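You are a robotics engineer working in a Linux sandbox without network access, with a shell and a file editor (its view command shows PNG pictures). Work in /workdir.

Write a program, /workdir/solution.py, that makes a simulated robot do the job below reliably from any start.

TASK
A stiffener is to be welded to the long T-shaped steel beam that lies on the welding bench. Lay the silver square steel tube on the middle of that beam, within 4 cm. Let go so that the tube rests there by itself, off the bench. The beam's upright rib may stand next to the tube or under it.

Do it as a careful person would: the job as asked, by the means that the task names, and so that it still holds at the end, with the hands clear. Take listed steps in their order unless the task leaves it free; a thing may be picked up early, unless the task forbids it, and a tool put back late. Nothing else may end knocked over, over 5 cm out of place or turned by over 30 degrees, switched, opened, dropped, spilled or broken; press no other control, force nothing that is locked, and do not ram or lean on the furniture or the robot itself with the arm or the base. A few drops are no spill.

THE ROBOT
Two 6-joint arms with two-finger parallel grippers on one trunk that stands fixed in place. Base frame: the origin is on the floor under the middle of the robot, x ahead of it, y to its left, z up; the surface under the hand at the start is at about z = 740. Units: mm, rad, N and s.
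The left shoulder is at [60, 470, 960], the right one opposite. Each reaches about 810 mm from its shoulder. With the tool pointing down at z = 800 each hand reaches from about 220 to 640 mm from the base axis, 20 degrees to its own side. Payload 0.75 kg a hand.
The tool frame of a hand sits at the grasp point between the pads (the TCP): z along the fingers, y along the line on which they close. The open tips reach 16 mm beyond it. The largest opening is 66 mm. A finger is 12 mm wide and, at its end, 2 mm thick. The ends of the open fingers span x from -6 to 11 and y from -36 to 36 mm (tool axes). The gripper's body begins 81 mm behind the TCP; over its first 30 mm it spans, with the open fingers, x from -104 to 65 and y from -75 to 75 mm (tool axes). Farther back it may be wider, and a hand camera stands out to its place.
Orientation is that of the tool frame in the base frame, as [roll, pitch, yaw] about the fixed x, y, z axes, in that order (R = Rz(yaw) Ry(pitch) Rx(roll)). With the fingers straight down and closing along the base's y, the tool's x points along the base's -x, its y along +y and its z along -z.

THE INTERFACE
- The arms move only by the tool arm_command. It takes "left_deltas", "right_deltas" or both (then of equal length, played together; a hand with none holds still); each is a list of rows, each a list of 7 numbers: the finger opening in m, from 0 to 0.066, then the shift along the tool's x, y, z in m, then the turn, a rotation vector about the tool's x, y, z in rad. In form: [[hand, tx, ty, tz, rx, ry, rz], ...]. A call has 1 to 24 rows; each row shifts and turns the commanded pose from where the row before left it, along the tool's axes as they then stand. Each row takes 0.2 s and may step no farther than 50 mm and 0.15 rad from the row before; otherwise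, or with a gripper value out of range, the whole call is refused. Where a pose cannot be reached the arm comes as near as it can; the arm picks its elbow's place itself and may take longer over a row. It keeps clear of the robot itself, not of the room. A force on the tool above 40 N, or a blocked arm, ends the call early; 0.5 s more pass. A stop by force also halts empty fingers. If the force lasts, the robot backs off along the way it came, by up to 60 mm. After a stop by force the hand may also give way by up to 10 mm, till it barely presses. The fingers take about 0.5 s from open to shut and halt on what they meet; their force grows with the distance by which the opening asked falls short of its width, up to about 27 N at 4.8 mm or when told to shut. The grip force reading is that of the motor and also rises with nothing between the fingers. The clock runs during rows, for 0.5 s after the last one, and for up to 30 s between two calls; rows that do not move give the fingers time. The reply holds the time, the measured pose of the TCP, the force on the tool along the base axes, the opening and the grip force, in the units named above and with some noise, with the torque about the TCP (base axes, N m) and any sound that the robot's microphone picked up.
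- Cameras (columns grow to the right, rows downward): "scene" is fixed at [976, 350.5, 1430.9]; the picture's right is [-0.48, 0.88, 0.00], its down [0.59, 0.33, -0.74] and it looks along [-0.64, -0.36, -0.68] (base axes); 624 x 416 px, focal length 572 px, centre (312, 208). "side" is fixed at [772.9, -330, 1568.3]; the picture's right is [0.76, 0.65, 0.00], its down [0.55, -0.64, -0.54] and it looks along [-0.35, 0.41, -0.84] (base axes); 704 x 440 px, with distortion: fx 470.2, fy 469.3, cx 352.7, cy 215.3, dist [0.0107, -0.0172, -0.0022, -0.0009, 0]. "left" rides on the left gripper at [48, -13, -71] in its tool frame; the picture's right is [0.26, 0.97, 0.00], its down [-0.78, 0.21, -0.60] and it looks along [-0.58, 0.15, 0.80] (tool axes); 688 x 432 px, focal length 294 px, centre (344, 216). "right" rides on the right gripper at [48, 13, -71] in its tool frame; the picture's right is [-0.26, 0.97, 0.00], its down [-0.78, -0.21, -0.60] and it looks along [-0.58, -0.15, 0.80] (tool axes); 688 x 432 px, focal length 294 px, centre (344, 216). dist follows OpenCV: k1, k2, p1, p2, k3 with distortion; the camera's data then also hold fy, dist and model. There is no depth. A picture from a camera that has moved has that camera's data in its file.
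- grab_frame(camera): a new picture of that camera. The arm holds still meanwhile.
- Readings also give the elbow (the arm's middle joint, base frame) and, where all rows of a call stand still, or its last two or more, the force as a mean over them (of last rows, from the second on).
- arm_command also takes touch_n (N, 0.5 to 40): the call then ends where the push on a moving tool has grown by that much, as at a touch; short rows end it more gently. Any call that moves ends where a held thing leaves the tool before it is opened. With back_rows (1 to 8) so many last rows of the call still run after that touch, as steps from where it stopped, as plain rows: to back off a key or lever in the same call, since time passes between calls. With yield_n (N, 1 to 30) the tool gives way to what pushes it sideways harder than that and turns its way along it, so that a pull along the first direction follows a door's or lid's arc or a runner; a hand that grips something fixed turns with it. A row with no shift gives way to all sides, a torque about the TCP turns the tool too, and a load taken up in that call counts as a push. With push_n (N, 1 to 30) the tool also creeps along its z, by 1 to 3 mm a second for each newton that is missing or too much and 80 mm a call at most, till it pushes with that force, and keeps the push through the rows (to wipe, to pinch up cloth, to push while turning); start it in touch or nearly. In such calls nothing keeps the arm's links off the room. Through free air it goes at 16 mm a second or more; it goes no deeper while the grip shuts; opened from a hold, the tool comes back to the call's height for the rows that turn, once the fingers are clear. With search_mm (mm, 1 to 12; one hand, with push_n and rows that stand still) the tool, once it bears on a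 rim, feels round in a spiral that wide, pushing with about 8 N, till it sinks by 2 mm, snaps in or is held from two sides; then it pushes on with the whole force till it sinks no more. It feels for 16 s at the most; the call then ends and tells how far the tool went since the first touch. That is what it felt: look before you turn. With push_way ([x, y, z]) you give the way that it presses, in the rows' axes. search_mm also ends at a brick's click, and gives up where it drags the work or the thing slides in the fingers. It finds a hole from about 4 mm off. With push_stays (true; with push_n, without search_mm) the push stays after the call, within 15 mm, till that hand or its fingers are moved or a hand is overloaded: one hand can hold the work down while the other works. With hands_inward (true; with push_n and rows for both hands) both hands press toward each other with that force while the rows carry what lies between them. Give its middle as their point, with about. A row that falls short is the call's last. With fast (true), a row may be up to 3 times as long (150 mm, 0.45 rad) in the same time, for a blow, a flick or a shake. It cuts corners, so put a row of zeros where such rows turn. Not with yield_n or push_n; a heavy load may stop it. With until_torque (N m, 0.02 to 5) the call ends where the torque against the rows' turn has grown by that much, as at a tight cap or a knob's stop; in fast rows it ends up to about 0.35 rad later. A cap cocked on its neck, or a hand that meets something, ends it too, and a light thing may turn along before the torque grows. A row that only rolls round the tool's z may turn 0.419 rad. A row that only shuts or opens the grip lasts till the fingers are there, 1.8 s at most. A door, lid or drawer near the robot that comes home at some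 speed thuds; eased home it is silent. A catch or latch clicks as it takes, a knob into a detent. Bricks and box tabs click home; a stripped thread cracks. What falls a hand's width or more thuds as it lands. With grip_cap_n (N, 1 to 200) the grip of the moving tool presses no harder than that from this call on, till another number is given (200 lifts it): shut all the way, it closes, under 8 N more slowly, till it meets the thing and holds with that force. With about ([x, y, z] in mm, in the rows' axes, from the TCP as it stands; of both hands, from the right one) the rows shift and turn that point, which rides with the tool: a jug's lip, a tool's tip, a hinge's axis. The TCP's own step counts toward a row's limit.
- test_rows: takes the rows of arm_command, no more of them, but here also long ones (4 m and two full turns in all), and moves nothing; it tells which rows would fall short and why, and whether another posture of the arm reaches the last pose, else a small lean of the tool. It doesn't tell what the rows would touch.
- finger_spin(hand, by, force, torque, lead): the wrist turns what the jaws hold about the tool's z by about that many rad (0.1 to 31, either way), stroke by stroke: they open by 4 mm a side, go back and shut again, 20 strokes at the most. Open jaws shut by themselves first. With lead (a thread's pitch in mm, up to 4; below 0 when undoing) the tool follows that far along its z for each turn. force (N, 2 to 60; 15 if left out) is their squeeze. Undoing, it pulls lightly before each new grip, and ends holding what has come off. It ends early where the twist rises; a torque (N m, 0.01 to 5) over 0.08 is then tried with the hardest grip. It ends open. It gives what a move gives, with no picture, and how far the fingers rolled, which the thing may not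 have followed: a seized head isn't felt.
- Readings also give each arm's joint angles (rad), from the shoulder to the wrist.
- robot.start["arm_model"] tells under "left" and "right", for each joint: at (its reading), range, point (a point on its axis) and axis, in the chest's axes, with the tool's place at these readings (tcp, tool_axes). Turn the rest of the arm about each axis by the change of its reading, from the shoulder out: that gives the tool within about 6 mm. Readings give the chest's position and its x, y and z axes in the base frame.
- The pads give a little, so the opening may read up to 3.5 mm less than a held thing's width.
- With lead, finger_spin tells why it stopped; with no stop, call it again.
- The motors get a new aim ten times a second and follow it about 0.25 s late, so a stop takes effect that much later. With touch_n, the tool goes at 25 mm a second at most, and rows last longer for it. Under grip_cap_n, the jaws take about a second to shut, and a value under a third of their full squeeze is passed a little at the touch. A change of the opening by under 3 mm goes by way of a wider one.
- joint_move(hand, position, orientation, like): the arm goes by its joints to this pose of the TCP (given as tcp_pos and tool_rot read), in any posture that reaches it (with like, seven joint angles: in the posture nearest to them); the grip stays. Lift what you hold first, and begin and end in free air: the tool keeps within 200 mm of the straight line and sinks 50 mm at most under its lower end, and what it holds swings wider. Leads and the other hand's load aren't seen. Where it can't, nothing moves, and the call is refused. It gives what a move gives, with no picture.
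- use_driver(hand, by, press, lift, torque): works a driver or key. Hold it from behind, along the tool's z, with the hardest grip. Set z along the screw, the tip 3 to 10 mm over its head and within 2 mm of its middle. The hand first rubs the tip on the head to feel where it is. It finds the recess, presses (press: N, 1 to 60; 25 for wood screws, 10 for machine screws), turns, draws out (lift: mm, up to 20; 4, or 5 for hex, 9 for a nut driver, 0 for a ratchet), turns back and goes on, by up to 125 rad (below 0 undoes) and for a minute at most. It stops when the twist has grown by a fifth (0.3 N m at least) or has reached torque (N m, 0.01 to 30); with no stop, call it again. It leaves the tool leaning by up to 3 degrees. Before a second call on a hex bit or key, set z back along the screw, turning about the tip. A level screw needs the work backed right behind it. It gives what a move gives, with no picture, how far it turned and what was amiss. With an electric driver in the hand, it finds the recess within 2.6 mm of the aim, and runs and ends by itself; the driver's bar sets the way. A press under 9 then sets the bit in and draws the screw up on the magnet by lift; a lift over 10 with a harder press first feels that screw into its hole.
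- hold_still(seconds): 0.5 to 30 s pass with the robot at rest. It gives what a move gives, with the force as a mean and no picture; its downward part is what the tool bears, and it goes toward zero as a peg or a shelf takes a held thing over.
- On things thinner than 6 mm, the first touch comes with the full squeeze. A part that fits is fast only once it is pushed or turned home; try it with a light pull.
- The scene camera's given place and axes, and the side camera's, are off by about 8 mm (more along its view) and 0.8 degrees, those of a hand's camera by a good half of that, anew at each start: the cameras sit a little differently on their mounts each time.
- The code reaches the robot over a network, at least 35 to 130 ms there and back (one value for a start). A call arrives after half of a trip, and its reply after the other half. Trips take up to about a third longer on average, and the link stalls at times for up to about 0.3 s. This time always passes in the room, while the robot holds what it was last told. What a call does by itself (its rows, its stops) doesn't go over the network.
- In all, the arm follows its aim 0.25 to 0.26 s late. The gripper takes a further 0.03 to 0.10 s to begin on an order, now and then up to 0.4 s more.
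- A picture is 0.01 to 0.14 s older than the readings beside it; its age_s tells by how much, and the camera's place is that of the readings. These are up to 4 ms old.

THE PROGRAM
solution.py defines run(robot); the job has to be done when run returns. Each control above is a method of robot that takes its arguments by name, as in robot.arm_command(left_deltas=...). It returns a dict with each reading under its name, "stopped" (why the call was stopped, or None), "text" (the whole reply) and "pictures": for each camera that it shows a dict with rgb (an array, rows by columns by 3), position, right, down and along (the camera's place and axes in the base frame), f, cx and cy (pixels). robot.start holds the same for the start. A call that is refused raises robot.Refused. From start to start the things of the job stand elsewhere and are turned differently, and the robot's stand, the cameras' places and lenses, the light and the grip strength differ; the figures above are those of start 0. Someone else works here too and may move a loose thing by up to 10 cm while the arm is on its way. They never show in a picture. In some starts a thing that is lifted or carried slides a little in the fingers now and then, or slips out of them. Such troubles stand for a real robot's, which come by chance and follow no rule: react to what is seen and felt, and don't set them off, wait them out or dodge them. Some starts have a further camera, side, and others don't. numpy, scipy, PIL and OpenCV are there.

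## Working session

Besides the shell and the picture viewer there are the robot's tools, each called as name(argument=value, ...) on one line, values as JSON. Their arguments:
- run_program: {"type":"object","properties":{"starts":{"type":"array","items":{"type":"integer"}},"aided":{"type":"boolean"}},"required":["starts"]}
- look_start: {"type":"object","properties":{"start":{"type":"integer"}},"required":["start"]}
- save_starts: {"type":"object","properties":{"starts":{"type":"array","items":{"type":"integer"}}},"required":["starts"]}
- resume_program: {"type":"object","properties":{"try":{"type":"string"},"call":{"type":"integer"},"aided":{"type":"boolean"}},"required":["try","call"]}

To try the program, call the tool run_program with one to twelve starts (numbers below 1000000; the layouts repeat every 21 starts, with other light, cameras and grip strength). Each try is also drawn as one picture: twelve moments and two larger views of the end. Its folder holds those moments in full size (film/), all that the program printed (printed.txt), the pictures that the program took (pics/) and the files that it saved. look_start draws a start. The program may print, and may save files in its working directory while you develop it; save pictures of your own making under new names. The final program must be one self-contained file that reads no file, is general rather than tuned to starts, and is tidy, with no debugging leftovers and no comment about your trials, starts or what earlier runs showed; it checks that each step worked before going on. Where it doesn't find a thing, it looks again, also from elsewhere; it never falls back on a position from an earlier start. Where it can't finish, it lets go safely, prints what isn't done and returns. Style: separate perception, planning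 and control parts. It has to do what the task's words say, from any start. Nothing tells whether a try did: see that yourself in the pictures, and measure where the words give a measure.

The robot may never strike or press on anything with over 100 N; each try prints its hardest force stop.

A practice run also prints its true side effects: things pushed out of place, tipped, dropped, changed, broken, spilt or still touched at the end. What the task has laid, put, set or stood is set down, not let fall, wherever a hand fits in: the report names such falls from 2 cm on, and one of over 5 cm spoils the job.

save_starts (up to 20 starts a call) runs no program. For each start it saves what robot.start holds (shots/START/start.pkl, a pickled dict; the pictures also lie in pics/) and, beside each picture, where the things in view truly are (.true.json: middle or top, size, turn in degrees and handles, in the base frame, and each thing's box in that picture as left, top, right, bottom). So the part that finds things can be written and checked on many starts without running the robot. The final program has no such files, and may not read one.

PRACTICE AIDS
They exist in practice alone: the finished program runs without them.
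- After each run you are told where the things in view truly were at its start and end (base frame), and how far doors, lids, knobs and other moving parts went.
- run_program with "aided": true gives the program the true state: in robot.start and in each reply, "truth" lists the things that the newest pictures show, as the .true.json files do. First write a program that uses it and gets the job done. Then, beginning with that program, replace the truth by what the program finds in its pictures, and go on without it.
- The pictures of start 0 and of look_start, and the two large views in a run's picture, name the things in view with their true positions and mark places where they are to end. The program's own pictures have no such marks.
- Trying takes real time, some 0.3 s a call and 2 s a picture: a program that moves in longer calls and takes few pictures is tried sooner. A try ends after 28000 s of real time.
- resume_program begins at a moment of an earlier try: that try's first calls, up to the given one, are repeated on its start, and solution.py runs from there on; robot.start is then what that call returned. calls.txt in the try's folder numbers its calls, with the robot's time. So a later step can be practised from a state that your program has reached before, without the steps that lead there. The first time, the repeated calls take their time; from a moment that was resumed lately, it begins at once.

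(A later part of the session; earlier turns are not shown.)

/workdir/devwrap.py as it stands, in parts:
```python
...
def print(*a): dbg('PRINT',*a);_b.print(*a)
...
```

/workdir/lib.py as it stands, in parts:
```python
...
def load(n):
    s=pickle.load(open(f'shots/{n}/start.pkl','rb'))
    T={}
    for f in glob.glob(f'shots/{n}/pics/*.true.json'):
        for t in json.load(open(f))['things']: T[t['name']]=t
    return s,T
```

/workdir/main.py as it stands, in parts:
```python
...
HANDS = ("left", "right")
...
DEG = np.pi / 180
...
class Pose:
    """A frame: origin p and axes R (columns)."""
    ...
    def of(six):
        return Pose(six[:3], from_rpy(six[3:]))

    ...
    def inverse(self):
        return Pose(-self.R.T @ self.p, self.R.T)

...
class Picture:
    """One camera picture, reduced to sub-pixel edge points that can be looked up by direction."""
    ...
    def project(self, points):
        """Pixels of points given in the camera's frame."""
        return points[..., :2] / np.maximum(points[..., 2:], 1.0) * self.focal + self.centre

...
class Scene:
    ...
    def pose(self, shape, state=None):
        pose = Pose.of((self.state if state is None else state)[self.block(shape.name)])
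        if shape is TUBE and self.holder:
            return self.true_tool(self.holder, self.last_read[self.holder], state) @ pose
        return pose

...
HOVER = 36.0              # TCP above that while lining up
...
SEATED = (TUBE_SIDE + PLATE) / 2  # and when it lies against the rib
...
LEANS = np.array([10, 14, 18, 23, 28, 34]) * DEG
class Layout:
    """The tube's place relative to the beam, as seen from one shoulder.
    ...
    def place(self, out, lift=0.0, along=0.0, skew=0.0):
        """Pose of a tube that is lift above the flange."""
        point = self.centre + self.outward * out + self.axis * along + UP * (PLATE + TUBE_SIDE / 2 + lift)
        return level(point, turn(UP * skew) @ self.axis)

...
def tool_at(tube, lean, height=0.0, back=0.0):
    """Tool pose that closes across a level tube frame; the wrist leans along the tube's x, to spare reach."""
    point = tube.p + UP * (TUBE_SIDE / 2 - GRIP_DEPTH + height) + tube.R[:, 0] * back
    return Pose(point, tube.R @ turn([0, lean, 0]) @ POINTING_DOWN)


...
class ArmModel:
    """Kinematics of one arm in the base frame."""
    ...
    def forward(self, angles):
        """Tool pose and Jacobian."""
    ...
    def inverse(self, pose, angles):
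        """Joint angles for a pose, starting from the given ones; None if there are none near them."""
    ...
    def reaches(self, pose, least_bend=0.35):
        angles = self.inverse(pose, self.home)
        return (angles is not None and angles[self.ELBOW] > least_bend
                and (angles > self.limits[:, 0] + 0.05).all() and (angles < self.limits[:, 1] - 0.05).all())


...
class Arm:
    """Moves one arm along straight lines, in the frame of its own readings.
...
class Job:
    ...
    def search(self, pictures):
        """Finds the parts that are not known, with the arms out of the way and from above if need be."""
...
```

run_program(starts=[21,22,23,24,25,26,27,28,29,30,31,32], aided=true)

```text
start 21: the program ran to its end; ended at 85 s after 49 calls; force stops 2, the hardest at 40 N; side effects: none; picture: runs/010_start21/film.png
truly, at the start (base frame, mm): box tube middle [390.0, 150.0, 760.0], turned -70.0 degrees; tee beam middle [510.0, 50.0, 763.0], turned -90.0 degrees; wire brush middle [600.0, -179.0, 754.0], turned 94.0 degrees; gas nozzle middle [658.0, 331.0, 756.0], turned 50.0 degrees; welding torch middle [624.0, 495.0, 756.0], turned 50.0 degrees; torch trigger middle [626.0, 500.0, 756.0], turned to -0.0 degrees (shut 0.0, open 11.0); bright steel plate middle [650.0, 90.0, 743.0], turned -90.0 degrees
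truly, at the end (base frame, mm): box tube middle [491.0, 43.0, 766.0], turned -90.0 degrees; tee beam middle [514.0, 48.0, 763.0], turned -90.0 degrees; bright steel plate middle [650.0, 90.0, 743.0], turned -90.0 degrees; gas nozzle middle [658.0, 331.0, 756.0], turned 50.0 degrees; dark steel plate middle [701.0, 90.0, 743.0], turned -90.0 degrees; chipping hammer middle [782.0, 305.0, 753.0], turned 88.0 degrees; torch trigger middle [626.0, 500.0, 756.0], turned to -0.0 degrees (shut 0.0, open 11.0); wire brush middle [600.0, -179.0, 754.0], turned 94.0 degrees; welding torch middle [624.0, 495.0, 756.0], turned 50.0 degrees
truly, parts that move: torch trigger turns from 0 (shut) to 11 (open) degrees: -0 at the start, -0 to -0 on the way, -0 at the end; right bench drawer slides from 0 (shut) to 360 (open) mm: 0 at the start, 0 to 0 on the way, 0 at the end
Setback: the tube's middle does not get over the flange
Done: the tube rests on the flange, 24 mm beside the rib's middle and 7 mm along from the beam's middle.

start 22: the program ran to its end; ended at 74 s after 42 calls; force stops 0; side effects: none; picture: runs/010_start22/film.png
truly, at the start (base frame, mm): box tube middle [290.0, 100.0, 760.0], turned -70.0 degrees; tee beam middle [410.0, 0.0, 763.0], turned -90.0 degrees; gas nozzle middle [558.0, 281.0, 756.0], turned 50.0 degrees; wire brush middle [500.0, -229.0, 754.0], turned 94.0 degrees; bright steel plate middle [550.0, 40.0, 743.0], turned -90.0 degrees; torch trigger middle [526.0, 450.0, 756.0], turned to -0.0 degrees (shut 0.0, open 11.0); welding torch middle [524.0, 444.0, 756.0], turned 50.0 degrees; dark steel plate middle [601.0, 40.0, 743.0], turned -90.0 degrees; chipping hammer middle [682.0, 255.0, 753.0],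 turned 88.0 degrees; thick steel plate middle [650.0, -260.0, 745.0], turned -93.0 degrees
truly, at the end (base frame, mm): box tube middle [389.0, 3.0, 766.0], turned -90.0 degrees; tee beam middle [412.0, -1.0, 763.0], turned -90.0 degrees; bright steel plate middle [550.0, 40.0, 743.0], turned -90.0 degrees; gas nozzle middle [558.0, 281.0, 756.0], turned 50.0 degrees; dark steel plate middle [601.0, 40.0, 743.0], turned -90.0 degrees; chipping hammer middle [682.0, 255.0, 753.0], turned 88.0 degrees; torch trigger middle [526.0, 450.0, 756.0], turned to -0.0 degrees (shut 0.0, open 11.0); wire brush middle [500.0, -229.0, 754.0], turned 94.0 degrees; welding torch middle [524.0, 444.0, 756.0], turned 50.0 degrees
truly, parts that move: torch trigger turns from 0 (shut) to 11 (open) degrees: -0 at the start, -0 to -0 on the way, -0 at the end
Done: the tube rests on the flange, 24 mm beside the rib's middle and 2 mm along from the beam's middle.

start 23: the program ran to its end; ended at 65 s after 38 calls; force stops 1, the hardest at 40 N; side effects: none; picture: runs/010_start23/film.png
truly, at the start (base frame, mm): box tube middle [340.0, 100.0, 760.0], turned -70.0 degrees; tee beam middle [460.0, 0.0, 763.0], turned -90.0 degrees; gas nozzle middle [608.0, 281.0, 756.0], turned 50.0 degrees; torch trigger middle [576.0, 450.0, 756.0], turned to -0.0 degrees (shut 0.0, open 11.0); welding torch middle [574.0, 444.0, 756.0], turned 50.0 degrees; wire brush middle [550.0, -229.0, 754.0], turned 94.0 degrees; bright steel plate middle [600.0, 40.0, 743.0], turned -90.0 degrees; chipping hammer middle [732.0, 255.0, 753.0], turned 88.0 degrees
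truly, at the end (base frame, mm): box tube middle [439.0, 2.0, 766.0], turned -90.0 degrees; tee beam middle [462.0, -1.0, 763.0], turned -90.0 degrees; bright steel plate middle [600.0, 40.0, 743.0], turned -90.0 degrees; gas nozzle middle [608.0, 281.0, 756.0], turned 50.0 degrees; dark steel plate middle [651.0, 40.0, 743.0], turned -90.0 degrees; chipping hammer middle [732.0, 255.0, 753.0], turned 88.0 degrees; torch trigger middle [576.0, 450.0, 756.0], turned to -0.0 degrees (shut 0.0, open 11.0); welding torch middle [574.0, 444.0, 756.0], turned 50.0 degrees; wire brush middle [550.0, -229.0, 754.0], turned 94.0 degrees
truly, parts that move: torch trigger turns from 0 (shut) to 11 (open) degrees: -0 at the start, -0 to -0 on the way, -0 at the end; right bench drawer slides from 0 (shut) to 360 (open) mm: 0 at the start, 0 to 0 on the way, 0 at the end
Done: the tube rests on the flange, 25 mm beside the rib's middle and 1 mm along from the beam's middle.

start 24: the program ran to its end; ended at 80 s after 47 calls; force stops 2, the hardest at 40 N; side effects: none; picture: runs/010_start24/film.png
truly, at the start (base frame, mm): box tube middle [390.0, 150.0, 760.0], turned -70.0 degrees; tee beam middle [510.0, 50.0, 763.0], turned -90.0 degrees; right bench drawer middle [402.0, 32.0, 638.0], slid to 0.0 (shut 0.0, open 360.0); gas nozzle middle [658.0, 331.0, 756.0], turned 50.0 degrees; wire brush middle [600.0, -179.0, 754.0], turned 94.0 degrees; welding torch middle [624.0, 495.0, 756.0], turned 50.0 degrees; torch trigger middle [626.0, 500.0, 756.0], turned to -0.0 degrees (shut 0.0, open 11.0); bright steel plate middle [650.0, 90.0, 743.0], turned -90.0 degrees
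truly, at the end (base frame, mm): box tube middle [489.0, 49.0, 766.0], turned -90.0 degrees; tee beam middle [512.0, 49.0, 763.0], turned -90.0 degrees; bright steel plate middle [650.0, 90.0, 743.0], turned -90.0 degrees; gas nozzle middle [658.0, 331.0, 756.0], turned 50.0 degrees; dark steel plate middle [701.0, 90.0, 743.0], turned -90.0 degrees; chipping hammer middle [782.0, 305.0, 753.0], turned 88.0 degrees; torch trigger middle [626.0, 500.0, 756.0], turned to -0.0 degrees (shut 0.0, open 11.0); welding torch middle [624.0, 495.0, 756.0], turned 50.0 degrees; wire brush middle [600.0, -179.0, 754.0], turned 94.0 degrees
truly, parts that move: right bench drawer slides from 0 (shut) to 360 (open) mm: 0 at the start, 0 to 0 on the way, 0 at the end; torch trigger turns from 0 (shut) to 11 (open) degrees: -0 at the start, -0 to -0 on the way, -0 at the end
Setback: the tube's middle does not get over the flange
Done: the tube rests on the flange, 24 mm beside the rib's middle and 3 mm along from the beam's middle.

start 25: the program ran to its end; ended at 69 s after 40 calls; force stops 0; side effects: none; picture: runs/010_start25/film.png
truly, at the start (base frame, mm): box tube middle [290.0, 100.0, 760.0], turned -70.0 degrees; tee beam middle [410.0, 0.0, 763.0], turned -90.0 degrees; gas nozzle middle [558.0, 281.0, 756.0], turned 50.0 degrees; wire brush middle [500.0, -229.0, 754.0], turned 94.0 degrees; bright steel plate middle [550.0, 40.0, 743.0], turned -90.0 degrees; dark steel plate middle [601.0, 40.0, 743.0], turned -90.0 degrees; torch trigger middle [526.0, 450.0, 756.0], turned to -0.0 degrees (shut 0.0, open 11.0); welding torch middle [524.0, 444.0, 756.0], turned 50.0 degrees; chipping hammer middle [682.0, 255.0, 753.0],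 turned 88.0 degrees; thick steel plate middle [650.0, -260.0, 745.0], turned -93.0 degrees
truly, at the end (base frame, mm): box tube middle [389.0, 0.0, 766.0], turned -90.0 degrees; tee beam middle [412.0, -1.0, 763.0], turned -90.0 degrees; bright steel plate middle [550.0, 40.0, 743.0], turned -90.0 degrees; gas nozzle middle [558.0, 281.0, 756.0], turned 50.0 degrees; dark steel plate middle [601.0, 40.0, 743.0], turned -90.0 degrees; chipping hammer middle [682.0, 255.0, 753.0], turned 88.0 degrees; torch trigger middle [526.0, 450.0, 756.0], turned to -0.0 degrees (shut 0.0, open 11.0); wire brush middle [500.0, -229.0, 754.0], turned 94.0 degrees; welding torch middle [524.0, 444.0, 756.0], turned 50.0 degrees
truly, parts that move: torch trigger turns from 0 (shut) to 11 (open) degrees: -0 at the start, -0 to -0 on the way, -0 at the end
Done: the tube rests on the flange, 23 mm beside the rib's middle and 3 mm along from the beam's middle.

start 26: the program ran to its end; ended at 68 s after 38 calls; force stops 0; side effects: none; picture: runs/010_start26/film.png
truly, at the start (base frame, mm): box tube middle [290.0, 50.0, 760.0], turned -70.0 degrees; tee beam middle [410.0, -50.0, 763.0], turned -90.0 degrees; gas nozzle middle [558.0, 231.0, 756.0], turned 50.0 degrees; bright steel plate middle [550.0, -10.0, 743.0], turned -90.0 degrees; wire brush middle [500.0, -279.0, 754.0], turned 94.0 degrees; dark steel plate middle [601.0, -10.0, 743.0], turned -90.0 degrees; torch trigger middle [526.0, 400.0, 756.0], turned to -0.0 degrees (shut 0.0, open 11.0); welding torch middle [524.0, 395.0, 756.0], turned 50.0 degrees; chipping hammer middle [682.0, 205.0, 753.0], turned 88.0 degrees
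truly, at the end (base frame, mm): box tube middle [388.0, -49.0, 766.0], turned -90.0 degrees; tee beam middle [411.0, -50.0, 763.0], turned -90.0 degrees; bright steel plate middle [550.0, -10.0, 743.0], turned -90.0 degrees; gas nozzle middle [558.0, 231.0, 756.0], turned 50.0 degrees; dark steel plate middle [601.0, -10.0, 743.0], turned -90.0 degrees; chipping hammer middle [682.0, 205.0, 753.0], turned 88.0 degrees; wire brush middle [500.0, -279.0, 754.0], turned 94.0 degrees; torch trigger middle [526.0, 400.0, 756.0], turned to -0.0 degrees (shut 0.0, open 11.0); welding torch middle [524.0, 395.0, 756.0], turned 50.0 degrees
truly, parts that move: torch trigger turns from 0 (shut) to 11 (open) degrees: -0 at the start, -0 to -0 on the way, -0 at the end
Done: the tube rests on the flange, 25 mm beside the rib's middle and 0 mm along from the beam's middle.

start 27: the program ran to its end; ended at 70 s after 40 calls; force stops 0; side effects: none; picture: runs/010_start27/film.png
truly, at the start (base frame, mm): box tube middle [390.0, 150.0, 760.0], turned -70.0 degrees; tee beam middle [510.0, 50.0, 763.0], turned -90.0 degrees; gas nozzle middle [658.0, 331.0, 756.0], turned 50.0 degrees; welding torch middle [624.0, 494.0, 756.0], turned 50.0 degrees; torch trigger middle [626.0, 500.0, 756.0], turned to -0.0 degrees (shut 0.0, open 11.0); wire brush middle [600.0, -179.0, 754.0], turned 94.0 degrees; bright steel plate middle [650.0, 90.0, 743.0], turned -90.0 degrees; chipping hammer middle [782.0, 305.0, 753.0], turned 88.0 degrees
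truly, at the end (base frame, mm): box tube middle [490.0, 50.0, 766.0], turned -90.0 degrees; tee beam middle [513.0, 48.0, 763.0], turned -90.0 degrees; bright steel plate middle [650.0, 90.0, 743.0], turned -90.0 degrees; gas nozzle middle [658.0, 331.0, 756.0], turned 50.0 degrees; dark steel plate middle [701.0, 90.0, 743.0], turned -90.0 degrees; chipping hammer middle [782.0, 305.0, 753.0], turned 88.0 degrees; torch trigger middle [626.0, 500.0, 756.0], turned to -0.0 degrees (shut 0.0, open 11.0); wire brush middle [600.0, -179.0, 754.0], turned 94.0 degrees; welding torch middle [624.0, 494.0, 756.0], turned 50.0 degrees
truly, parts that move: torch trigger turns from 0 (shut) to 11 (open) degrees: -0 at the start, -0 to -0 on the way, -0 at the end; right bench drawer slides from 0 (shut) to 360 (open) mm: 0 at the start, 0 to 0 on the way, 0 at the end
Done: the tube rests on the flange, 24 mm beside the rib's middle and 1 mm along from the beam's middle.

start 28: the program ran to its end; ended at 75 s after 44 calls; force stops 0; side effects: none; picture: runs/010_start28/film.png
truly, at the start (base frame, mm): box tube middle [290.0, 100.0, 760.0], turned -70.0 degrees; tee beam middle [410.0, 0.0, 763.0], turned -90.0 degrees; wire brush middle [500.0, -229.0, 754.0], turned 94.0 degrees; bright steel plate middle [550.0, 40.0, 743.0], turned -90.0 degrees; gas nozzle middle [558.0, 281.0, 756.0], turned 50.0 degrees; dark steel plate middle [601.0, 40.0, 743.0], turned -90.0 degrees; torch trigger middle [526.0, 450.0, 756.0], turned to -0.0 degrees (shut 0.0, open 11.0); welding torch middle [524.0, 445.0, 756.0], turned 50.0 degrees; thick steel plate middle [650.0, -260.0, 745.0], turned -93.0 degrees
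truly, at the end (base frame, mm): box tube middle [387.0, -7.0, 766.0], turned -90.0 degrees; tee beam middle [410.0, 0.0, 763.0], turned -90.0 degrees; bright steel plate middle [550.0, 40.0, 743.0], turned -90.0 degrees; gas nozzle middle [558.0, 281.0, 756.0], turned 50.0 degrees; dark steel plate middle [601.0, 40.0, 743.0], turned -90.0 degrees; chipping hammer middle [682.0, 255.0, 753.0], turned 88.0 degrees; torch trigger middle [526.0, 450.0, 756.0], turned to -0.0 degrees (shut 0.0, open 11.0); wire brush middle [500.0, -229.0, 754.0], turned 94.0 degrees; welding torch middle [524.0, 445.0, 756.0], turned 50.0 degrees
truly, parts that move: torch trigger turns from 0 (shut) to 11 (open) degrees: -0 at the start, -0 to -0 on the way, -0 at the end
Done: the tube rests on the flange, 23 mm beside the rib's middle and 9 mm along from the beam's middle.

start 29: the program ran to its end; ended at 72 s after 44 calls; force stops 0; side effects: none; picture: runs/010_start29/film.png
truly, at the start (base frame, mm): box tube middle [290.0, 50.0, 760.0], turned -70.0 degrees; tee beam middle [410.0, -50.0, 763.0], turned -90.0 degrees; gas nozzle middle [558.0, 231.0, 756.0], turned 50.0 degrees; torch trigger middle [526.0, 400.0, 756.0], turned to -0.0 degrees (shut 0.0, open 11.0); wire brush middle [500.0, -279.0, 754.0], turned 94.0 degrees; welding torch middle [524.0, 395.0, 756.0], turned 50.0 degrees; bright steel plate middle [550.0, -10.0, 743.0], turned -90.0 degrees; chipping hammer middle [682.0, 205.0, 753.0], turned 88.0 degrees; dark steel plate middle [601.0, -10.0, 743.0], turned -90.0 degrees
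truly, at the end (base frame, mm): box tube middle [389.0, -56.0, 766.0], turned -90.0 degrees; tee beam middle [412.0, -51.0, 763.0], turned -90.0 degrees; bright steel plate middle [550.0, -10.0, 743.0], turned -90.0 degrees; gas nozzle middle [558.0, 231.0, 756.0], turned 50.0 degrees; dark steel plate middle [601.0, -10.0, 743.0], turned -90.0 degrees; chipping hammer middle [682.0, 205.0, 753.0], turned 88.0 degrees; wire brush middle [500.0, -279.0, 754.0], turned 94.0 degrees; torch trigger middle [526.0, 400.0, 756.0], turned to -0.0 degrees (shut 0.0, open 11.0); welding torch middle [524.0, 395.0, 756.0], turned 50.0 degrees
truly, parts that move: torch trigger turns from 0 (shut) to 11 (open) degrees: -0 at the start, -0 to -0 on the way, -0 at the end
Done: the tube rests on the flange, 21 mm beside the rib's middle and 5 mm along from the beam's middle.

start 30: the program ran to its end; ended at 70 s after 40 calls; force stops 0; side effects: none; picture: runs/010_start30/film.png
truly, at the start (base frame, mm): box tube middle [390.0, 150.0, 760.0], turned -70.0 degrees; tee beam middle [510.0, 50.0, 763.0], turned -90.0 degrees; gas nozzle middle [658.0, 331.0, 756.0], turned 50.0 degrees; bright steel plate middle [650.0, 90.0, 743.0], turned -90.0 degrees; right bench drawer middle [402.0, 32.0, 638.0], slid to 0.0 (shut 0.0, open 360.0); welding torch middle [624.0, 495.0, 756.0], turned 50.0 degrees; torch trigger middle [626.0, 500.0, 756.0], turned to -0.0 degrees (shut 0.0, open 11.0); dark steel plate middle [701.0, 90.0, 743.0], turned -90.0 degrees
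truly, at the end (base frame, mm): box tube middle [488.0, 45.0, 766.0], turned -90.0 degrees; tee beam middle [511.0, 49.0, 763.0], turned -90.0 degrees; bright steel plate middle [650.0, 90.0, 743.0], turned -90.0 degrees; gas nozzle middle [658.0, 331.0, 756.0], turned 50.0 degrees; dark steel plate middle [701.0, 90.0, 743.0], turned -90.0 degrees; chipping hammer middle [782.0, 305.0, 753.0], turned 88.0 degrees; torch trigger middle [626.0, 500.0, 756.0], turned to -0.0 degrees (shut 0.0, open 11.0); wire brush middle [600.0, -179.0, 754.0], turned 94.0 degrees; welding torch middle [624.0, 495.0, 756.0], turned 50.0 degrees
truly, parts that move: right bench drawer slides from 0 (shut) to 360 (open) mm: 0 at the start, 0 to 0 on the way, 0 at the end; torch trigger turns from 0 (shut) to 11 (open) degrees: -0 at the start, -0 to -0 on the way, -0 at the end
Done: the tube rests on the flange, 22 mm beside the rib's middle and 6 mm along from the beam's middle.

start 31: the program ran to its end; ended at 68 s after 38 calls; force stops 0; side effects: none; picture: runs/010_start31/film.png
truly, at the start (base frame, mm): box tube middle [290.0, 100.0, 760.0], turned -70.0 degrees; tee beam middle [410.0, 0.0, 763.0], turned -90.0 degrees; gas nozzle middle [558.0, 281.0, 756.0], turned 50.0 degrees; bright steel plate middle [550.0, 40.0, 743.0], turned -90.0 degrees; torch trigger middle [526.0, 450.0, 756.0], turned to -0.0 degrees (shut 0.0, open 11.0); dark steel plate middle [601.0, 40.0, 743.0], turned -90.0 degrees; welding torch middle [524.0, 445.0, 756.0], turned 50.0 degrees; wire brush middle [500.0, -229.0, 754.0], turned 94.0 degrees; chipping hammer middle [682.0, 255.0, 753.0], turned 88.0 degrees
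truly, at the end (base frame, mm): box tube middle [389.0, 4.0, 766.0], turned -90.0 degrees; tee beam middle [412.0, -1.0, 763.0], turned -90.0 degrees; bright steel plate middle [550.0, 40.0, 743.0], turned -90.0 degrees; gas nozzle middle [558.0, 281.0, 756.0], turned 50.0 degrees; dark steel plate middle [601.0, 40.0, 743.0], turned -90.0 degrees; chipping hammer middle [682.0, 255.0, 753.0], turned 88.0 degrees; torch trigger middle [526.0, 450.0, 756.0], turned to -0.0 degrees (shut 0.0, open 11.0); wire brush middle [500.0, -229.0, 754.0], turned 94.0 degrees; welding torch middle [524.0, 445.0, 756.0], turned 50.0 degrees
truly, parts that move: torch trigger turns from 0 (shut) to 11 (open) degrees: -0 at the start, -0 to -0 on the way, -0 at the end
Done: the tube rests on the flange, 21 mm beside the rib's middle and 2 mm along from the beam's middle.

start 32: the program ran to its end; ended at 68 s after 39 calls; force stops 1, the hardest at 40 N; side effects: none; picture: runs/010_start32/film.png
truly, at the start (base frame, mm): box tube middle [340.0, 100.0, 760.0], turned -70.0 degrees; tee beam middle [460.0, 0.0, 763.0], turned -90.0 degrees; wire brush middle [550.0, -229.0, 754.0], turned 94.0 degrees; gas nozzle middle [608.0, 281.0, 756.0], turned 50.0 degrees; bright steel plate middle [600.0, 40.0, 743.0], turned -90.0 degrees; dark steel plate middle [651.0, 40.0, 743.0], turned -90.0 degrees; welding torch middle [574.0, 445.0, 756.0], turned 50.0 degrees; thick steel plate middle [700.0, -260.0, 745.0], turned -93.0 degrees; chipping hammer middle [732.0, 255.0, 753.0], turned 88.0 degrees
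truly, at the end (base frame, mm): box tube middle [439.0, -13.0, 766.0], turned -90.0 degrees; tee beam middle [462.0, -1.0, 763.0], turned -90.0 degrees; bright steel plate middle [600.0, 40.0, 743.0], turned -90.0 degrees; dark steel plate middle [651.0, 40.0, 743.0], turned -90.0 degrees; chipping hammer middle [732.0, 255.0, 753.0], turned 88.0 degrees; wire brush middle [550.0, -229.0, 754.0], turned 94.0 degrees; welding torch middle [574.0, 445.0, 756.0], turned 50.0 degrees
truly, parts that move: torch trigger turns from 0 (shut) to 11 (open) degrees: -0 at the start, -0 to -0 on the way, -0 at the end; right bench drawer slides from 0 (shut) to 360 (open) mm: 0 at the start, 0 to 0 on the way, 0 at the end
Done: the tube rests on the flange, 23 mm beside the rib's middle and 6 mm along from the beam's middle.
```

```bash
cd /workdir; for n in 21 24; do echo == $n; grep -n "hand (" runs/010_start$n/out.txt | head -1; sed -n '/move_over_flange/,/Setback/p' runs/010_start$n/out.txt | cut -c1-175; done; for n in 23 32; do echo == $n; grep  "hand (" runs/010_start$n/out.txt | head -1; grep -B2 -A3 STOP runs/010_start$n/out.txt | cut -c1-175; done
```

```text
== 21
2:   hand ('left', 10)
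   45.8 l move_over_flange<carry       [470.1  45.1 793.4] miss [-1.7 -0.5 -0.3] F [-20.  18.  -2.] w 39.9 T [468, 60, 777] -90 1 B [510, 50] -90
   track left still 48.4[t0.76/116 b0.83/167] 50.3[t0.78/122 b0.82/168] 46.6[t0.76/116 b0.81/169] along -0.1 out 43.3 skew 0.2 z 778.8 grip [-4.4  0.4 12.9] 11.2
   48.9 l lower_onto<set_down          [471.   44.5 773.5] miss [ 2.9 -4.5  8.6] F [-15.  12.   6.] w 39.6 T [474, 55, 766] -90 2 B [510, 50] -90
   50.1 l set_down                     [478.   44.6 780.5] miss [-3.1 -5.2  1.9] F [-25.  19.   0.] w 39.6 T [475, 55, 766] -90 1 B [510, 50] -90
   track left still 40.4[t0.58/122 b0.82/161] 48.2[t0.73/122 b0.83/164] 39.8[t0.64/116 b0.82/164] along 0.3 out 38.2 skew -0.1 z 767.0 grip [-9.7  0.2 14.2] 11.7
   STOP stopped in row 3 (left hand): the force on the tool passed its limit at 40 N (the readings are from after the stop); the commanded pose is now the measured one
   52.7 l set_down                     [481.1  38.6 781.3] miss [-6.1 -1.1  0.6] F [ 17. -17.   3.] w 39.6 T [474, 53, 766] -90 0 B [511, 49] -90
   track left still 48.3[t0.78/109 b0.82/163] 48.2[t0.79/109 b0.82/163] 48.3[t0.79/110 b0.83/164] along -0.5 out 39.4 skew 0.6 z 766.9 grip [-10.2   0.2  14.1] 11.2
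   STOP stopped in row 4 (left hand): the force on the tool passed its limit at 40 N (the readings are from after the stop); the commanded pose is now the measured one
   55.4 l set_down                     [484.1  37.5 781. ] miss [-7.7 -3.   4.5] F [ 8. -8. -2.] w 39.6 T [476, 50, 769] -90 0 B [511, 49] -90
   track left still 50.6[t0.81/110 b0.83/168] 50.4[t0.80/110 b0.83/167] 43.8[t0.80/110 b0.70/173] along -2.7 out 38.0 skew 0.2 z 770.4 grip [-10.3   0.2  14.1] 11.1
PRINT Setback: the tube's middle does not get over the flange
== 24
2:   hand ('left', 10)
   42.6 l move_over_flange<carry       [475.3  60.7 796.9] miss [ 0.9  0.9 -1.8] F [-21.  17.  -1.] w 39.8 T [474, 62, 775] -90 1 B [510, 50] -90
   track left still 65.0[t0.76/115 b0.86/240] 68.2[t0.85/114 b0.86/239] 65.3[t0.76/115 b0.86/238] along 4.5 out 39.6 skew 0.1 z 776.4 grip [ 4.3 -0.1 19.3] 10.1
   45.9 l lower_onto<set_down          [474.5  56.9 778.1] miss [ 4.1 -2.2  7.8] F [-22.  20.   3.] w 39.8 T [476, 55, 766] -90 1 B [510, 50] -90
   46.8 l set_down                     [481.5  57.  785.1] miss [-3.  -2.6  1.2] F [-26.  19.   0.] w 39.8 T [476, 55, 766] -90 0 B [510, 50] -90
   track left still 66.5[t0.78/115 b0.87/237] 67.5[t0.79/116 b0.87/238] 66.8[t0.79/116 b0.87/239] along -1.8 out 37.4 skew 0.0 z 767.6 grip [ 4.4 -0.1 19.3] 10.8
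   STOP stopped in row 2 (left hand): the force on the tool passed its limit at 40 N (the readings are from after the stop); the commanded pose is now the measured one
   49.6 l set_down                     [483.7  56.4 784.8] miss [-5.2 -2.7  1.6] F [ 8. -8. -0.] w 39.8 T [476, 54, 766] -90 0 B [510, 50] -90
   track left still 67.9[t0.79/113 b0.88/240] 67.5[t0.81/114 b0.88/239] 67.7[t0.80/114 b0.88/239] along -2.2 out 38.1 skew 0.8 z 768.0 grip [ 4.3 -0.1 19.3] 10.9
   STOP stopped in row 3 (left hand): the force on the tool passed its limit at 40 N (the readings are from after the stop); the commanded pose is now the measured one
   52.2 l set_down                     [486.   56.  784.6] miss [-7.2 -2.8  1.6] F [ 14. -13.   0.] w 39.8 T [476, 54, 766] -90 0 B [510, 50] -90
   track left still 68.0[t0.81/114 b0.87/238] 68.1[t0.81/116 b0.88/237] 68.0[t0.81/114 b0.88/238] along -2.4 out 38.4 skew 0.5 z 768.0 grip [ 4.  -0.1 19.2] 10.9
PRINT Setback: the tube's middle does not get over the flange
== 23
   hand ('left', 10)
   44.1 l set_down                     [429.6   5.3 787.3] miss [ 0.2 -0.7  0.7] F [-23.  27.  -2.] w 40.1 T [428, 4, 770] -89 0 B [460, 0] -90
   track left still 64.6[t0.81/111 b0.85/234] 64.9[t0.81/111 b0.85/235] 64.6[t0.81/111 b0.85/235] along -0.8 out 33.8 skew 0.6 z 767.4 grip [ 5.3 -0.2 24.4] 8.5
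   STOP stopped in row 3 (left hand): the force on the tool passed its limit at 40 N (the readings are from after the stop); the commanded pose is now the measured one
   46.6 l lower_onto<set_down          [430.2   3.7 779.8] miss [0.5 0.4 6.5] F [-14.  17.  -2.] w 40.1 T [429, 4, 769] -89 1 B [460, 0] -90
   48.8 opening 44 -> 45.1
   50.5 l open_and_rise<set_down       [430.    3.1 822.1] miss [ 0.  -1.2  1.9] F [-3.  2. -9.] w 45.1 T [427, 3, 766] -89 0 B [462, -1] -90
== 32
   hand ('left', 10)
   47.6 l set_down                     [428.8  -0.3 778.9] miss [-1.6 -4.1  1.7] F [-23.  26.  -1.] w 39.7 T [426, -7, 767] -90 1 B [460, 0] -90
   track left still 62.5[t0.76/109 b0.87/233] 62.9[t0.78/109 b0.87/232] 62.7[t0.76/111 b0.87/231] along -3.5 out 35.7 skew -0.1 z 768.3 grip [ 0.6  0.1 15.9] 10.1
   STOP stopped in row 3 (left hand): the force on the tool passed its limit at 40 N (the readings are from after the stop); the commanded pose is now the measured one
   50.4 l lower_onto<set_down          [427.4  -4.9 771.5] miss [-0.5 -1.3  8.7] F [ 10. -14.   2.] w 39.7 T [426, -9, 766] -90 1 B [460, 0] -90
   52.1 opening 44 -> 45.0
   53.7 l open_and_rise<set_down       [425.5  -7.4 816.8] miss [ 0.2 -0.2  2.7] F [-4.  5. -9.] w 45.0 T [424, -11, 766] -90 0 B [462, -1] -90
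```

```bash
cd /workdir && cat > along.py <<'E'
import re,sys
# compares estimated along/out with truth for each track line
for f in sys.argv[1:]:
    sign=None;T=None;out=[]
    for l in open(f+'/out.txt'):
        m=re.search(r"hand \('(\w+)",l)
        if m: sign=1 if m[1]=='left' else -1
        m=re.search(r"T \[(-?\d+), (-?\d+), (\d+)\].* B \[(-?\d+), (-?\d+)\]",l)
        if m: T=list(map(int,m.groups()))
        m=re.search(r"track (\w+) (\w+).*along (\S+) out (\S+)",l)
        if m and T and sign:
            ta=(T[1]-T[4]); ea=float(m[3])*(sign if abs(float(m[3]))<60 else 1)
            out.append(f"{m[1][:2]}{'!' if m[2]!='still' else ''}{ea-ta:+.0f}/{float(m[4])-(T[3]-T[0]):+.0f}")
    print(f[-7:],' '.join(out))
E
python along.py runs/010_start*
```

```text
start21 sc+0/+0 si+0/+0 le+0/+0 le-3/-0 le-9/-8 le-10/-8 le-10/-6 le-10/+1 sc-10/+1 si-10/+1 le-10/+1 le-5/+3 le-4/+2 le-4/+3 sc+0/+3 si-0/+3 le+1/+0 le+0/+0 sc-1/+0 si-1/+0 le-2/+1
start22 sc-0/+1 si-0/+1 le-0/+1 le-0/+1 le-0/+1 le-1/+0 le+1/+1 sc+1/+1 si+1/+1 le-6/+1 le-5/+2 le-4/+2 le-4/+2 sc-3/+0 si-3/+0 le-2/+1
start23 sc+0/+0 si+0/+0 le+0/+0 le+0/+0 le+0/+0 le-0/-0 le-1/+1 sc-1/+1 si-1/+1 le-6/+1 le-5/+2 le-3/+2 sc-2/+0 si-2/+0 le-2/+2
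start24 sc-0/+1 si-0/+1 le-0/+1 le-0/+1 le-0/+1 le-0/+1 le-10/+5 sc-10/+5 si-10/+5 le-8/+4 le-7/+3 le-6/+4 le-6/+4 sc-5/+1 si-5/+1 le-2/+1 le-3/+0 sc-1/+0 si-1/+0 le-3/+1
start25 sc+1/+0 si+1/+0 le+0/+0 le-4/-1 le-11/-8 le-11/-7 le-5/-7 le-8/+0 sc-8/+0 si-8/+0 le-6/+1 le-1/+1 le-2/+2 sc-0/-0 si-0/+0 le+2/+0
start26 sc+1/+0 si+1/+0 le-2/+1 le-8/-0 le-8/-0 le-7/-1 le-7/+0 sc-7/+0 si-7/+0 le-5/+0 le-4/+1 le-3/+2 sc-1/-0 si-1/-0 le-1/+2
start27 sc+0/-0 si+0/-0 le+0/-0 le+0/-0 le+0/-0 le+0/-0 le+1/-0 le-5/+2 sc-5/+2 si-5/+2 le-4/+2 le-4/+3 le-4/+2 sc-2/+1 si-2/+1 le-1/+1
start28 sc+0/+0 si+0/+0 le+0/+0 le+0/+0 le+0/+0 le+0/+0 le+0/+0 le+0/+0 le-0/+1 le-1/+1 sc-1/+1 si-0/+1 le+1/+1 le-4/+1 le-0/+2 sc-0/-0 si+0/-0 le-2/-0
start29 sc+0/+0 si+0/+0 le+0/+1 le+0/+1 le+2/-1 le+2/-1 le+0/-2 le-3/-0 sc-3/-0 si-3/-0 le-3/+1 le-2/+2 le-0/+2 sc+1/+0 si+1/+0 le+0/-2
start30 sc+0/-0 si+0/-0 le-0/-0 le-0/-0 le+0/-0 le+0/+0 le-1/+0 sc-1/+0 si-1/+0 le+1/+1 le-5/+1 le-3/+2 sc-2/-0 si-2/-0 le-2/-1
start31 sc+0/+0 si+0/+0 le+0/+0 le+0/+0 le+0/+0 le-0/-0 le-0/+1 sc-0/+1 si-0/+1 le-7/+2 le-5/+2 le-4/+2 sc-4/+0 si-4/+0 le-3/-2
start32 sc+0/+0 si-0/+0 le-0/+0 le-0/+0 le-0/+0 le+1/+0 le+3/+1 sc+3/+1 si+3/+1 le+3/+1 le+4/+2 le+1/+2 sc+4/+0 si+4/+0 le+6/+0
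```

```bash
cd /workdir && for n in 21 25; do sed -n '4,20p' runs/010_start$n/out.txt | cut -c1-175; echo; done; sed -n '4,24p' runs/010_start24/out.txt | cut -c1-175; export OMP_NUM_THREADS=1; python - <<'E'
import main as M,numpy as np,lib
from main import *
s,_=lib.load(21)
for hand in HANDS:
  m=ArmModel(s,hand)
  for b in ((410,0),(410,-50),(460,0),(510,50)):
    beam=Pose.of(np.r_[b,740,0,0,-np.pi/2]);tube=Pose.of(np.r_[b[0]-120,b[1]+100,760,0,0,-70*DEG]);L=Layout(tube,beam,m.shoulder)
    r=[]
    for lean in LEANS:
        e=[]
        for p in (tool_at(L.tube,lean),tool_at(L.place(SEATED),lean,HOVER),tool_at(L.place(33),lean)):
            q=m.inverse(p,m.home)
            if q is None: e.append('--');continue
            J=m.forward(q)[1];f=max(np.linalg.norm(np.linalg.solve(J.T,Arm.FRICTION*np.array([1,a,c,1,d,1])/4e-6)[:3]) for a in(1,-1) for c in (1,-1) for d in (1,-1))
            e.append(f'{q[2]:.2f}/{f:.0f}'+('' if m.reaches(p) else 'x'))
        r.append(' '.join(e))
    print(hand,b,' | '.join(r[:5]))
E
```

```text
   18.5 l take_position<survey         [341.2 282.4 968.1] miss [-1.2  0.9  0.5] F [13. -8. -0.] w 65.7 T [390, 150, 760] -70 0 B [510, 50] -90
   track scene still 65.4[b0.71/453] 65.6[b0.71/453] along 100.2 out 120.2 skew 19.7 z 760.0
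   track side still 50.3[b0.75/320] 50.3[b0.75/320] along 100.2 out 120.2 skew 19.7 z 760.0
   track left still 91.0[t0.74/102 b0.74/490] 91.1[t0.76/102 b0.74/490] 91.5[t0.76/102 b0.74/490] along 100.0 out 120.2 skew 19.7 z 760.0
   25.1 l line_up<pick                 [389.5 147.8 815.5] miss [ 0.2  2.8 -8.1] F [-9.  9.  5.] w 65.7 T [390, 150, 760] -70 0 B [510, 50] -90
   26.0 l line_up<pick                 [389.5 147.8 815.5] miss [ 0.6 -1.2  1.7] F [ 12. -10.  -6.] w 65.7 T [390, 150, 760] -70 0 B [510, 50] -90
   track left still 85.7[t0.79/120 b0.82/362] 88.4[t0.86/116 b0.83/361] 87.0[t0.84/115 b0.83/362] along 96.6 out 119.5 skew 20.2 z 760.0
   29.4 l pick                         [391.6 144.4 786.7] miss [-0.9  1.7 -2. ] F [-0.  2.  6.] w 65.7 T [390, 150, 760] -70 0 B [510, 50] -90
   30.6 l pick                         [391.6 144.4 776.7] miss [ 0.3 -0.4  1.1] F [ 3. -1.  6.] w 65.7 T [390, 150, 760] -70 0 B [510, 50] -90
   track left still 23.3[t0.79/142] 26.1[t0.67/178] along 90.8 out 112.1 skew 20.4 z 760.0
   32.7 l pick                         [399.4 138.7 775.3] miss [-0.8 -1.3 -1.2] F [-11.  11.   4.] w 65.7 T [390, 150, 760] -70 0 B [510, 50] -90
   track left still 26.6[t0.83/145] 26.9[t0.83/145] along 90.2 out 111.9 skew 20.3 z 760.0
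   35.1 opening 0 -> 39.9
   36.3 l carry                        [398.7 137.  792.9] miss [ 1.  -2.7 -0.8] F [  1.  -1. -16.] w 39.9 T [394, 148, 777] -70 1 B [510, 50] -90
   track left still 49.8[t0.80/118 b0.70/224] 53.7[t0.83/123 b0.70/226] 53.7[t0.80/120 b0.77/212] along 88.4 out 110.4 skew 19.2 z 781.2 grip [-1.7  0.4 13.4] 11.6
   40.2 l carry                        [425.2  46.2 789.8] miss [-1.2  2.9  0.4] F [-15.  16.  -1.] w 39.9 T [424, 64, 774] -89 2 B [510, 50] -90
   track left still 48.7[t0.83/121 b0.79/158] 49.4[t0.84/119 b0.79/157] 48.9[t0.84/120 b0.79/158] along 3.7 out 86.8 skew 0.9 z 776.0 grip [-3.7  0.4 13.1] 11.3

   17.3 l take_position<survey         [241.7 228.5 966. ] miss [1.4 1.8 2.4] F [ 10. -10.   1.] w 66.2 T [290, 100, 760] -70 0 B [410, 0] -90
   track scene still 49.0[b0.70/350] 50.5[b0.71/350] along 100.7 out 120.2 skew 20.0 z 760.0
   track side still 88.1[b0.80/506] 88.2[b0.80/506] along 100.6 out 120.2 skew 20.0 z 760.0
   track left still 84.1[t0.74/104 b0.70/491] 86.4[t0.75/104 b0.71/491] 86.1[t0.76/104 b0.70/491] along 100.4 out 120.0 skew 19.8 z 760.0
   23.9 l line_up<pick                 [286.4  95.1 815. ] miss [-1.   2.4 -7.9] F [-7. 12.  4.] w 66.2 T [290, 100, 760] -70 0 B [410, 0] -90
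   24.7 l line_up<pick                 [286.4  95.1 815. ] miss [ 0. -3.  2.] F [ -1.   2. -10.] w 66.2 T [290, 100, 760] -70 0 B [410, 0] -90
   track left still 83.0[t0.79/119 b0.78/381] 86.3[t0.84/118 b0.78/381] 85.1[t0.80/119 b0.79/382] along 96.4 out 119.3 skew 20.0 z 760.0
   28.3 l pick                         [288.6  90.8 786.4] miss [-0.5  0.8 -1.2] F [ 1. -1.  6.] w 66.2 T [290, 100, 760] -70 0 B [410, 0] -90
   29.5 l pick                         [288.6  90.8 776.4] miss [ 0.3 -0.3 -0.2] F [ 1. -0.  6.] w 66.2 T [290, 100, 760] -70 0 B [410, 0] -90
   track left still 22.1[t0.76/146] 25.1[t0.79/148] along 89.2 out 112.5 skew 19.9 z 760.0
   31.4 l pick                         [295.6  83.6 774.9] miss [ 1.1 -0.5 -0.1] F [-9. 13.  4.] w 66.2 T [290, 100, 760] -70 0 B [410, 0] -90
   track left still 24.1[t0.79/141] 24.7[t0.79/142] along 89.3 out 112.6 skew 19.9 z 760.0
   33.6 opening 0 -> 40.2
   34.9 l carry                        [297.   82.9 793.8] miss [ 0.1 -1.4  1.1] F [  2.  -2. -16.] w 39.9 T [294, 100, 779] -70 2 B [410, 0] -90
   track left still 52.5[t0.75/125 b0.73/231] 55.1[t0.81/124 b0.74/230] 54.8[t0.76/125 b0.76/229] along 95.0 out 109.3 skew 19.6 z 781.8 grip [-6.5  0.2 14.8] 10.5
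   38.7 l carry                        [319.2 -13.7 791.8] miss [-2.3  2.9 -1.8] F [-11.  21.  -1.] w 39.9 T [319, 9, 774] -90 2 B [410, 0] -90
   track left still 59.1[t0.68/118 b0.75/279] 54.5[t0.76/117 b0.79/220] 57.0[t0.68/118 b0.75/279] along 1.4 out 91.0 skew 0.2 z 776.6 grip [-5.6  0.2 14.9] 10.6

   18.2 l take_position<survey         [340.2 278.7 967.8] miss [0.1 0.7 2.5] F [14. -6.  3.] w 66.2 T [390, 150, 760] -70 0 B [510, 50] -90
   track scene still 72.9[b0.75/464] 72.7[b0.74/464] along 99.8 out 120.7 skew 19.8 z 760.0
   track side still 44.6[b0.67/348] 44.9[b0.67/348] along 99.8 out 120.7 skew 19.8 z 760.0
   track left still 98.8[t0.78/104 b0.78/491] 98.6[t0.77/103 b0.78/491] 98.5[t0.78/103 b0.78/491] along 99.7 out 120.7 skew 19.8 z 760.0
   24.6 l line_up<pick                 [389.9 148.7 816.4] miss [-2.4  2.  -6.6] F [-9. 10.  4.] w 66.2 T [390, 150, 760] -70 0 B [510, 50] -90
   25.5 l line_up<pick                 [389.9 148.7 816.4] miss [ 2.  -1.1  2.5] F [ 12. -11.  -5.] w 66.2 T [390, 150, 760] -70 0 B [510, 50] -90
   track left still 89.0[t0.83/121 b0.84/356] 89.7[t0.84/120 b0.85/354] 88.5[t0.81/121 b0.85/356] along 99.7 out 120.7 skew 19.9 z 760.0
   28.8 l pick                         [392.7 152.4 790.3] miss [-1.9  1.2 -3.6] F [ 4. -3.  5.] w 66.2 T [390, 150, 760] -70 0 B [510, 50] -90
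   29.8 l pick                         [392.7 152.4 780.3] miss [ 1.3 -0.7 -1.8] F [-12.   9.   4.] w 66.2 T [390, 150, 760] -70 0 B [510, 50] -90
   track left still 28.2[t0.85/147] 28.0[t0.85/148] along 99.7 out 120.7 skew 19.9 z 760.0
   32.2 opening 0 -> 39.8
   33.4 l carry                        [394.3 151.7 797.7] miss [ 0.4 -0.8  1.8] F [  1.  -1. -15.] w 39.8 T [391, 150, 781] -70 0 B [510, 50] -90
   track left still 62.3[t0.85/127 b0.82/215] 62.8[t0.86/125 b0.82/215] 63.2[t0.84/127 b0.82/221] along 99.5 out 119.7 skew 20.0 z 781.5 grip [-1.3  0.1 16.7] 10.6
   37.0 l carry                        [429.6  52.1 796.9] miss [-2.   1.3 -2.9] F [-17.  17.  -2.] w 39.8 T [426, 54, 775] -89 1 B [510, 50] -90
   track left still 60.3[t0.88/124 b0.85/185] 63.0[t0.83/120 b0.83/199] 60.1[t0.88/124 b0.86/183] along -6.1 out 88.6 skew 1.7 z 776.0 grip [ 7.2 -0.  17.4] 11.5
   track scene still 76.3[b0.77/464] 75.9[b0.77/464] along -6.1 out 88.6 skew 1.7 z 776.0 grip [ 7.2 -0.  17.4] 11.5
   track side still 43.1[b0.66/340] 44.1[b0.67/340] along -6.1 out 88.6 skew 1.7 z 776.0 grip [ 7.2 -0.  17.4] 11.5
   42.6 l move_over_flange<carry       [475.3  60.7 796.9] miss [ 0.9  0.9 -1.8] F [-21.  17.  -1.] w 39.8 T [474, 62, 775] -90 1 B [510, 50] -90
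   track left still 65.0[t0.76/115 b0.86/240] 68.2[t0.85/114 b0.86/239] 65.3[t0.76/115 b0.86/238] along 4.5 out 39.6 skew 0.1 z 776.4 grip [ 4.3 -0.1 19.3] 10.1
   45.9 l lower_onto<set_down          [474.5  56.9 778.1] miss [ 4.1 -2.2  7.8] F [-22.  20.   3.] w 39.8 T [476, 55, 766] -90 1 B [510, 50] -90
   46.8 l set_down                     [481.5  57.  785.1] miss [-3.  -2.6  1.2] F [-26.  19.   0.] w 39.8 T [476, 55, 766] -90 0 B [510, 50] -90
left (410, 0) 1.89/27 1.08/43 1.14/41 | 1.94/26 1.16/40 1.22/38 | 2.00/26 1.24/37 1.29/36 | 2.07/26 1.32/35 1.37/34 | 2.13/26 1.40/33 1.44/32
left (410, -50) 1.69/28 0.68/76 0.78/63 | 1.75/28 0.82/60 0.90/53 | 1.81/27 0.93/51 1.00/47 | 1.89/27 1.05/45 1.11/42 | 1.95/26 1.15/40 1.20/39
left (460, 0) 1.75/28 0.80/62 0.89/54 | 1.81/27 0.90/53 0.98/48 | 1.87/27 1.00/47 1.07/44 | 1.94/26 1.09/42 1.16/40 | 2.00/26 1.18/39 1.24/37
left (510, 50) 1.76/28 0.80/61 0.90/53 | 1.82/27 0.90/53 0.99/48 | 1.87/27 0.98/48 1.06/44 | 1.93/26 1.07/44 1.14/41 | 1.99/26 1.15/40 1.21/38
right (410, 0) 0.66/79 1.08/43 1.14/41 | 0.78/63 1.16/40 1.22/38 | 0.88/54 1.24/37 1.29/36 | 0.99/48 1.32/35 1.37/34 | 1.07/43 1.40/33 1.44/32
right (410, -50) 1.10/42 1.34/35 1.40/33 | 1.17/40 1.41/33 1.46/32 | 1.23/37 1.47/32 1.52/31 | 1.30/35 1.53/31 1.58/30 | 1.36/34 1.60/30 1.64/29
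right (460, 0) -- 0.79/62 0.89/54 | 0.39/185x 0.90/53 0.98/48 | 0.59/93 0.99/47 1.07/44 | 0.74/68 1.09/43 1.16/40 | 0.84/57 1.18/39 1.24/37
right (510, 50) -- -- -- | -- -- -- | -- -- -- | -- -- -- | -- 0.32/291x 0.55/104x
```

```bash
cd /workdir && export OMP_NUM_THREADS=1; python - <<'E'
import main as M,numpy as np,lib,cv2
from main import *
s,_=lib.load(0)
ims=[]
for n in ('scene','side'):
    P=Picture(n,s['pictures'][n]);im=P.rgb.copy()
    for x,z,c in ((150,740,(255,0,0)),(200,740,(0,255,0)),(250,740,(0,0,255)),(150,840,(255,255,0)),(150,900,(0,255,255))):
        px=P.project(P.pose.inverse()(np.array([[x,y,z] for y in range(-500,501,50)],float)))
        for p in px: cv2.circle(im,tuple(np.rint(p).astype(int)),1,c,-1)
    ims.append(cv2.resize(im,(704,440)))
cv2.imwrite('pics/slab.png',np.hstack(ims)[...,::-1])
E
```

```text
(no output)
```

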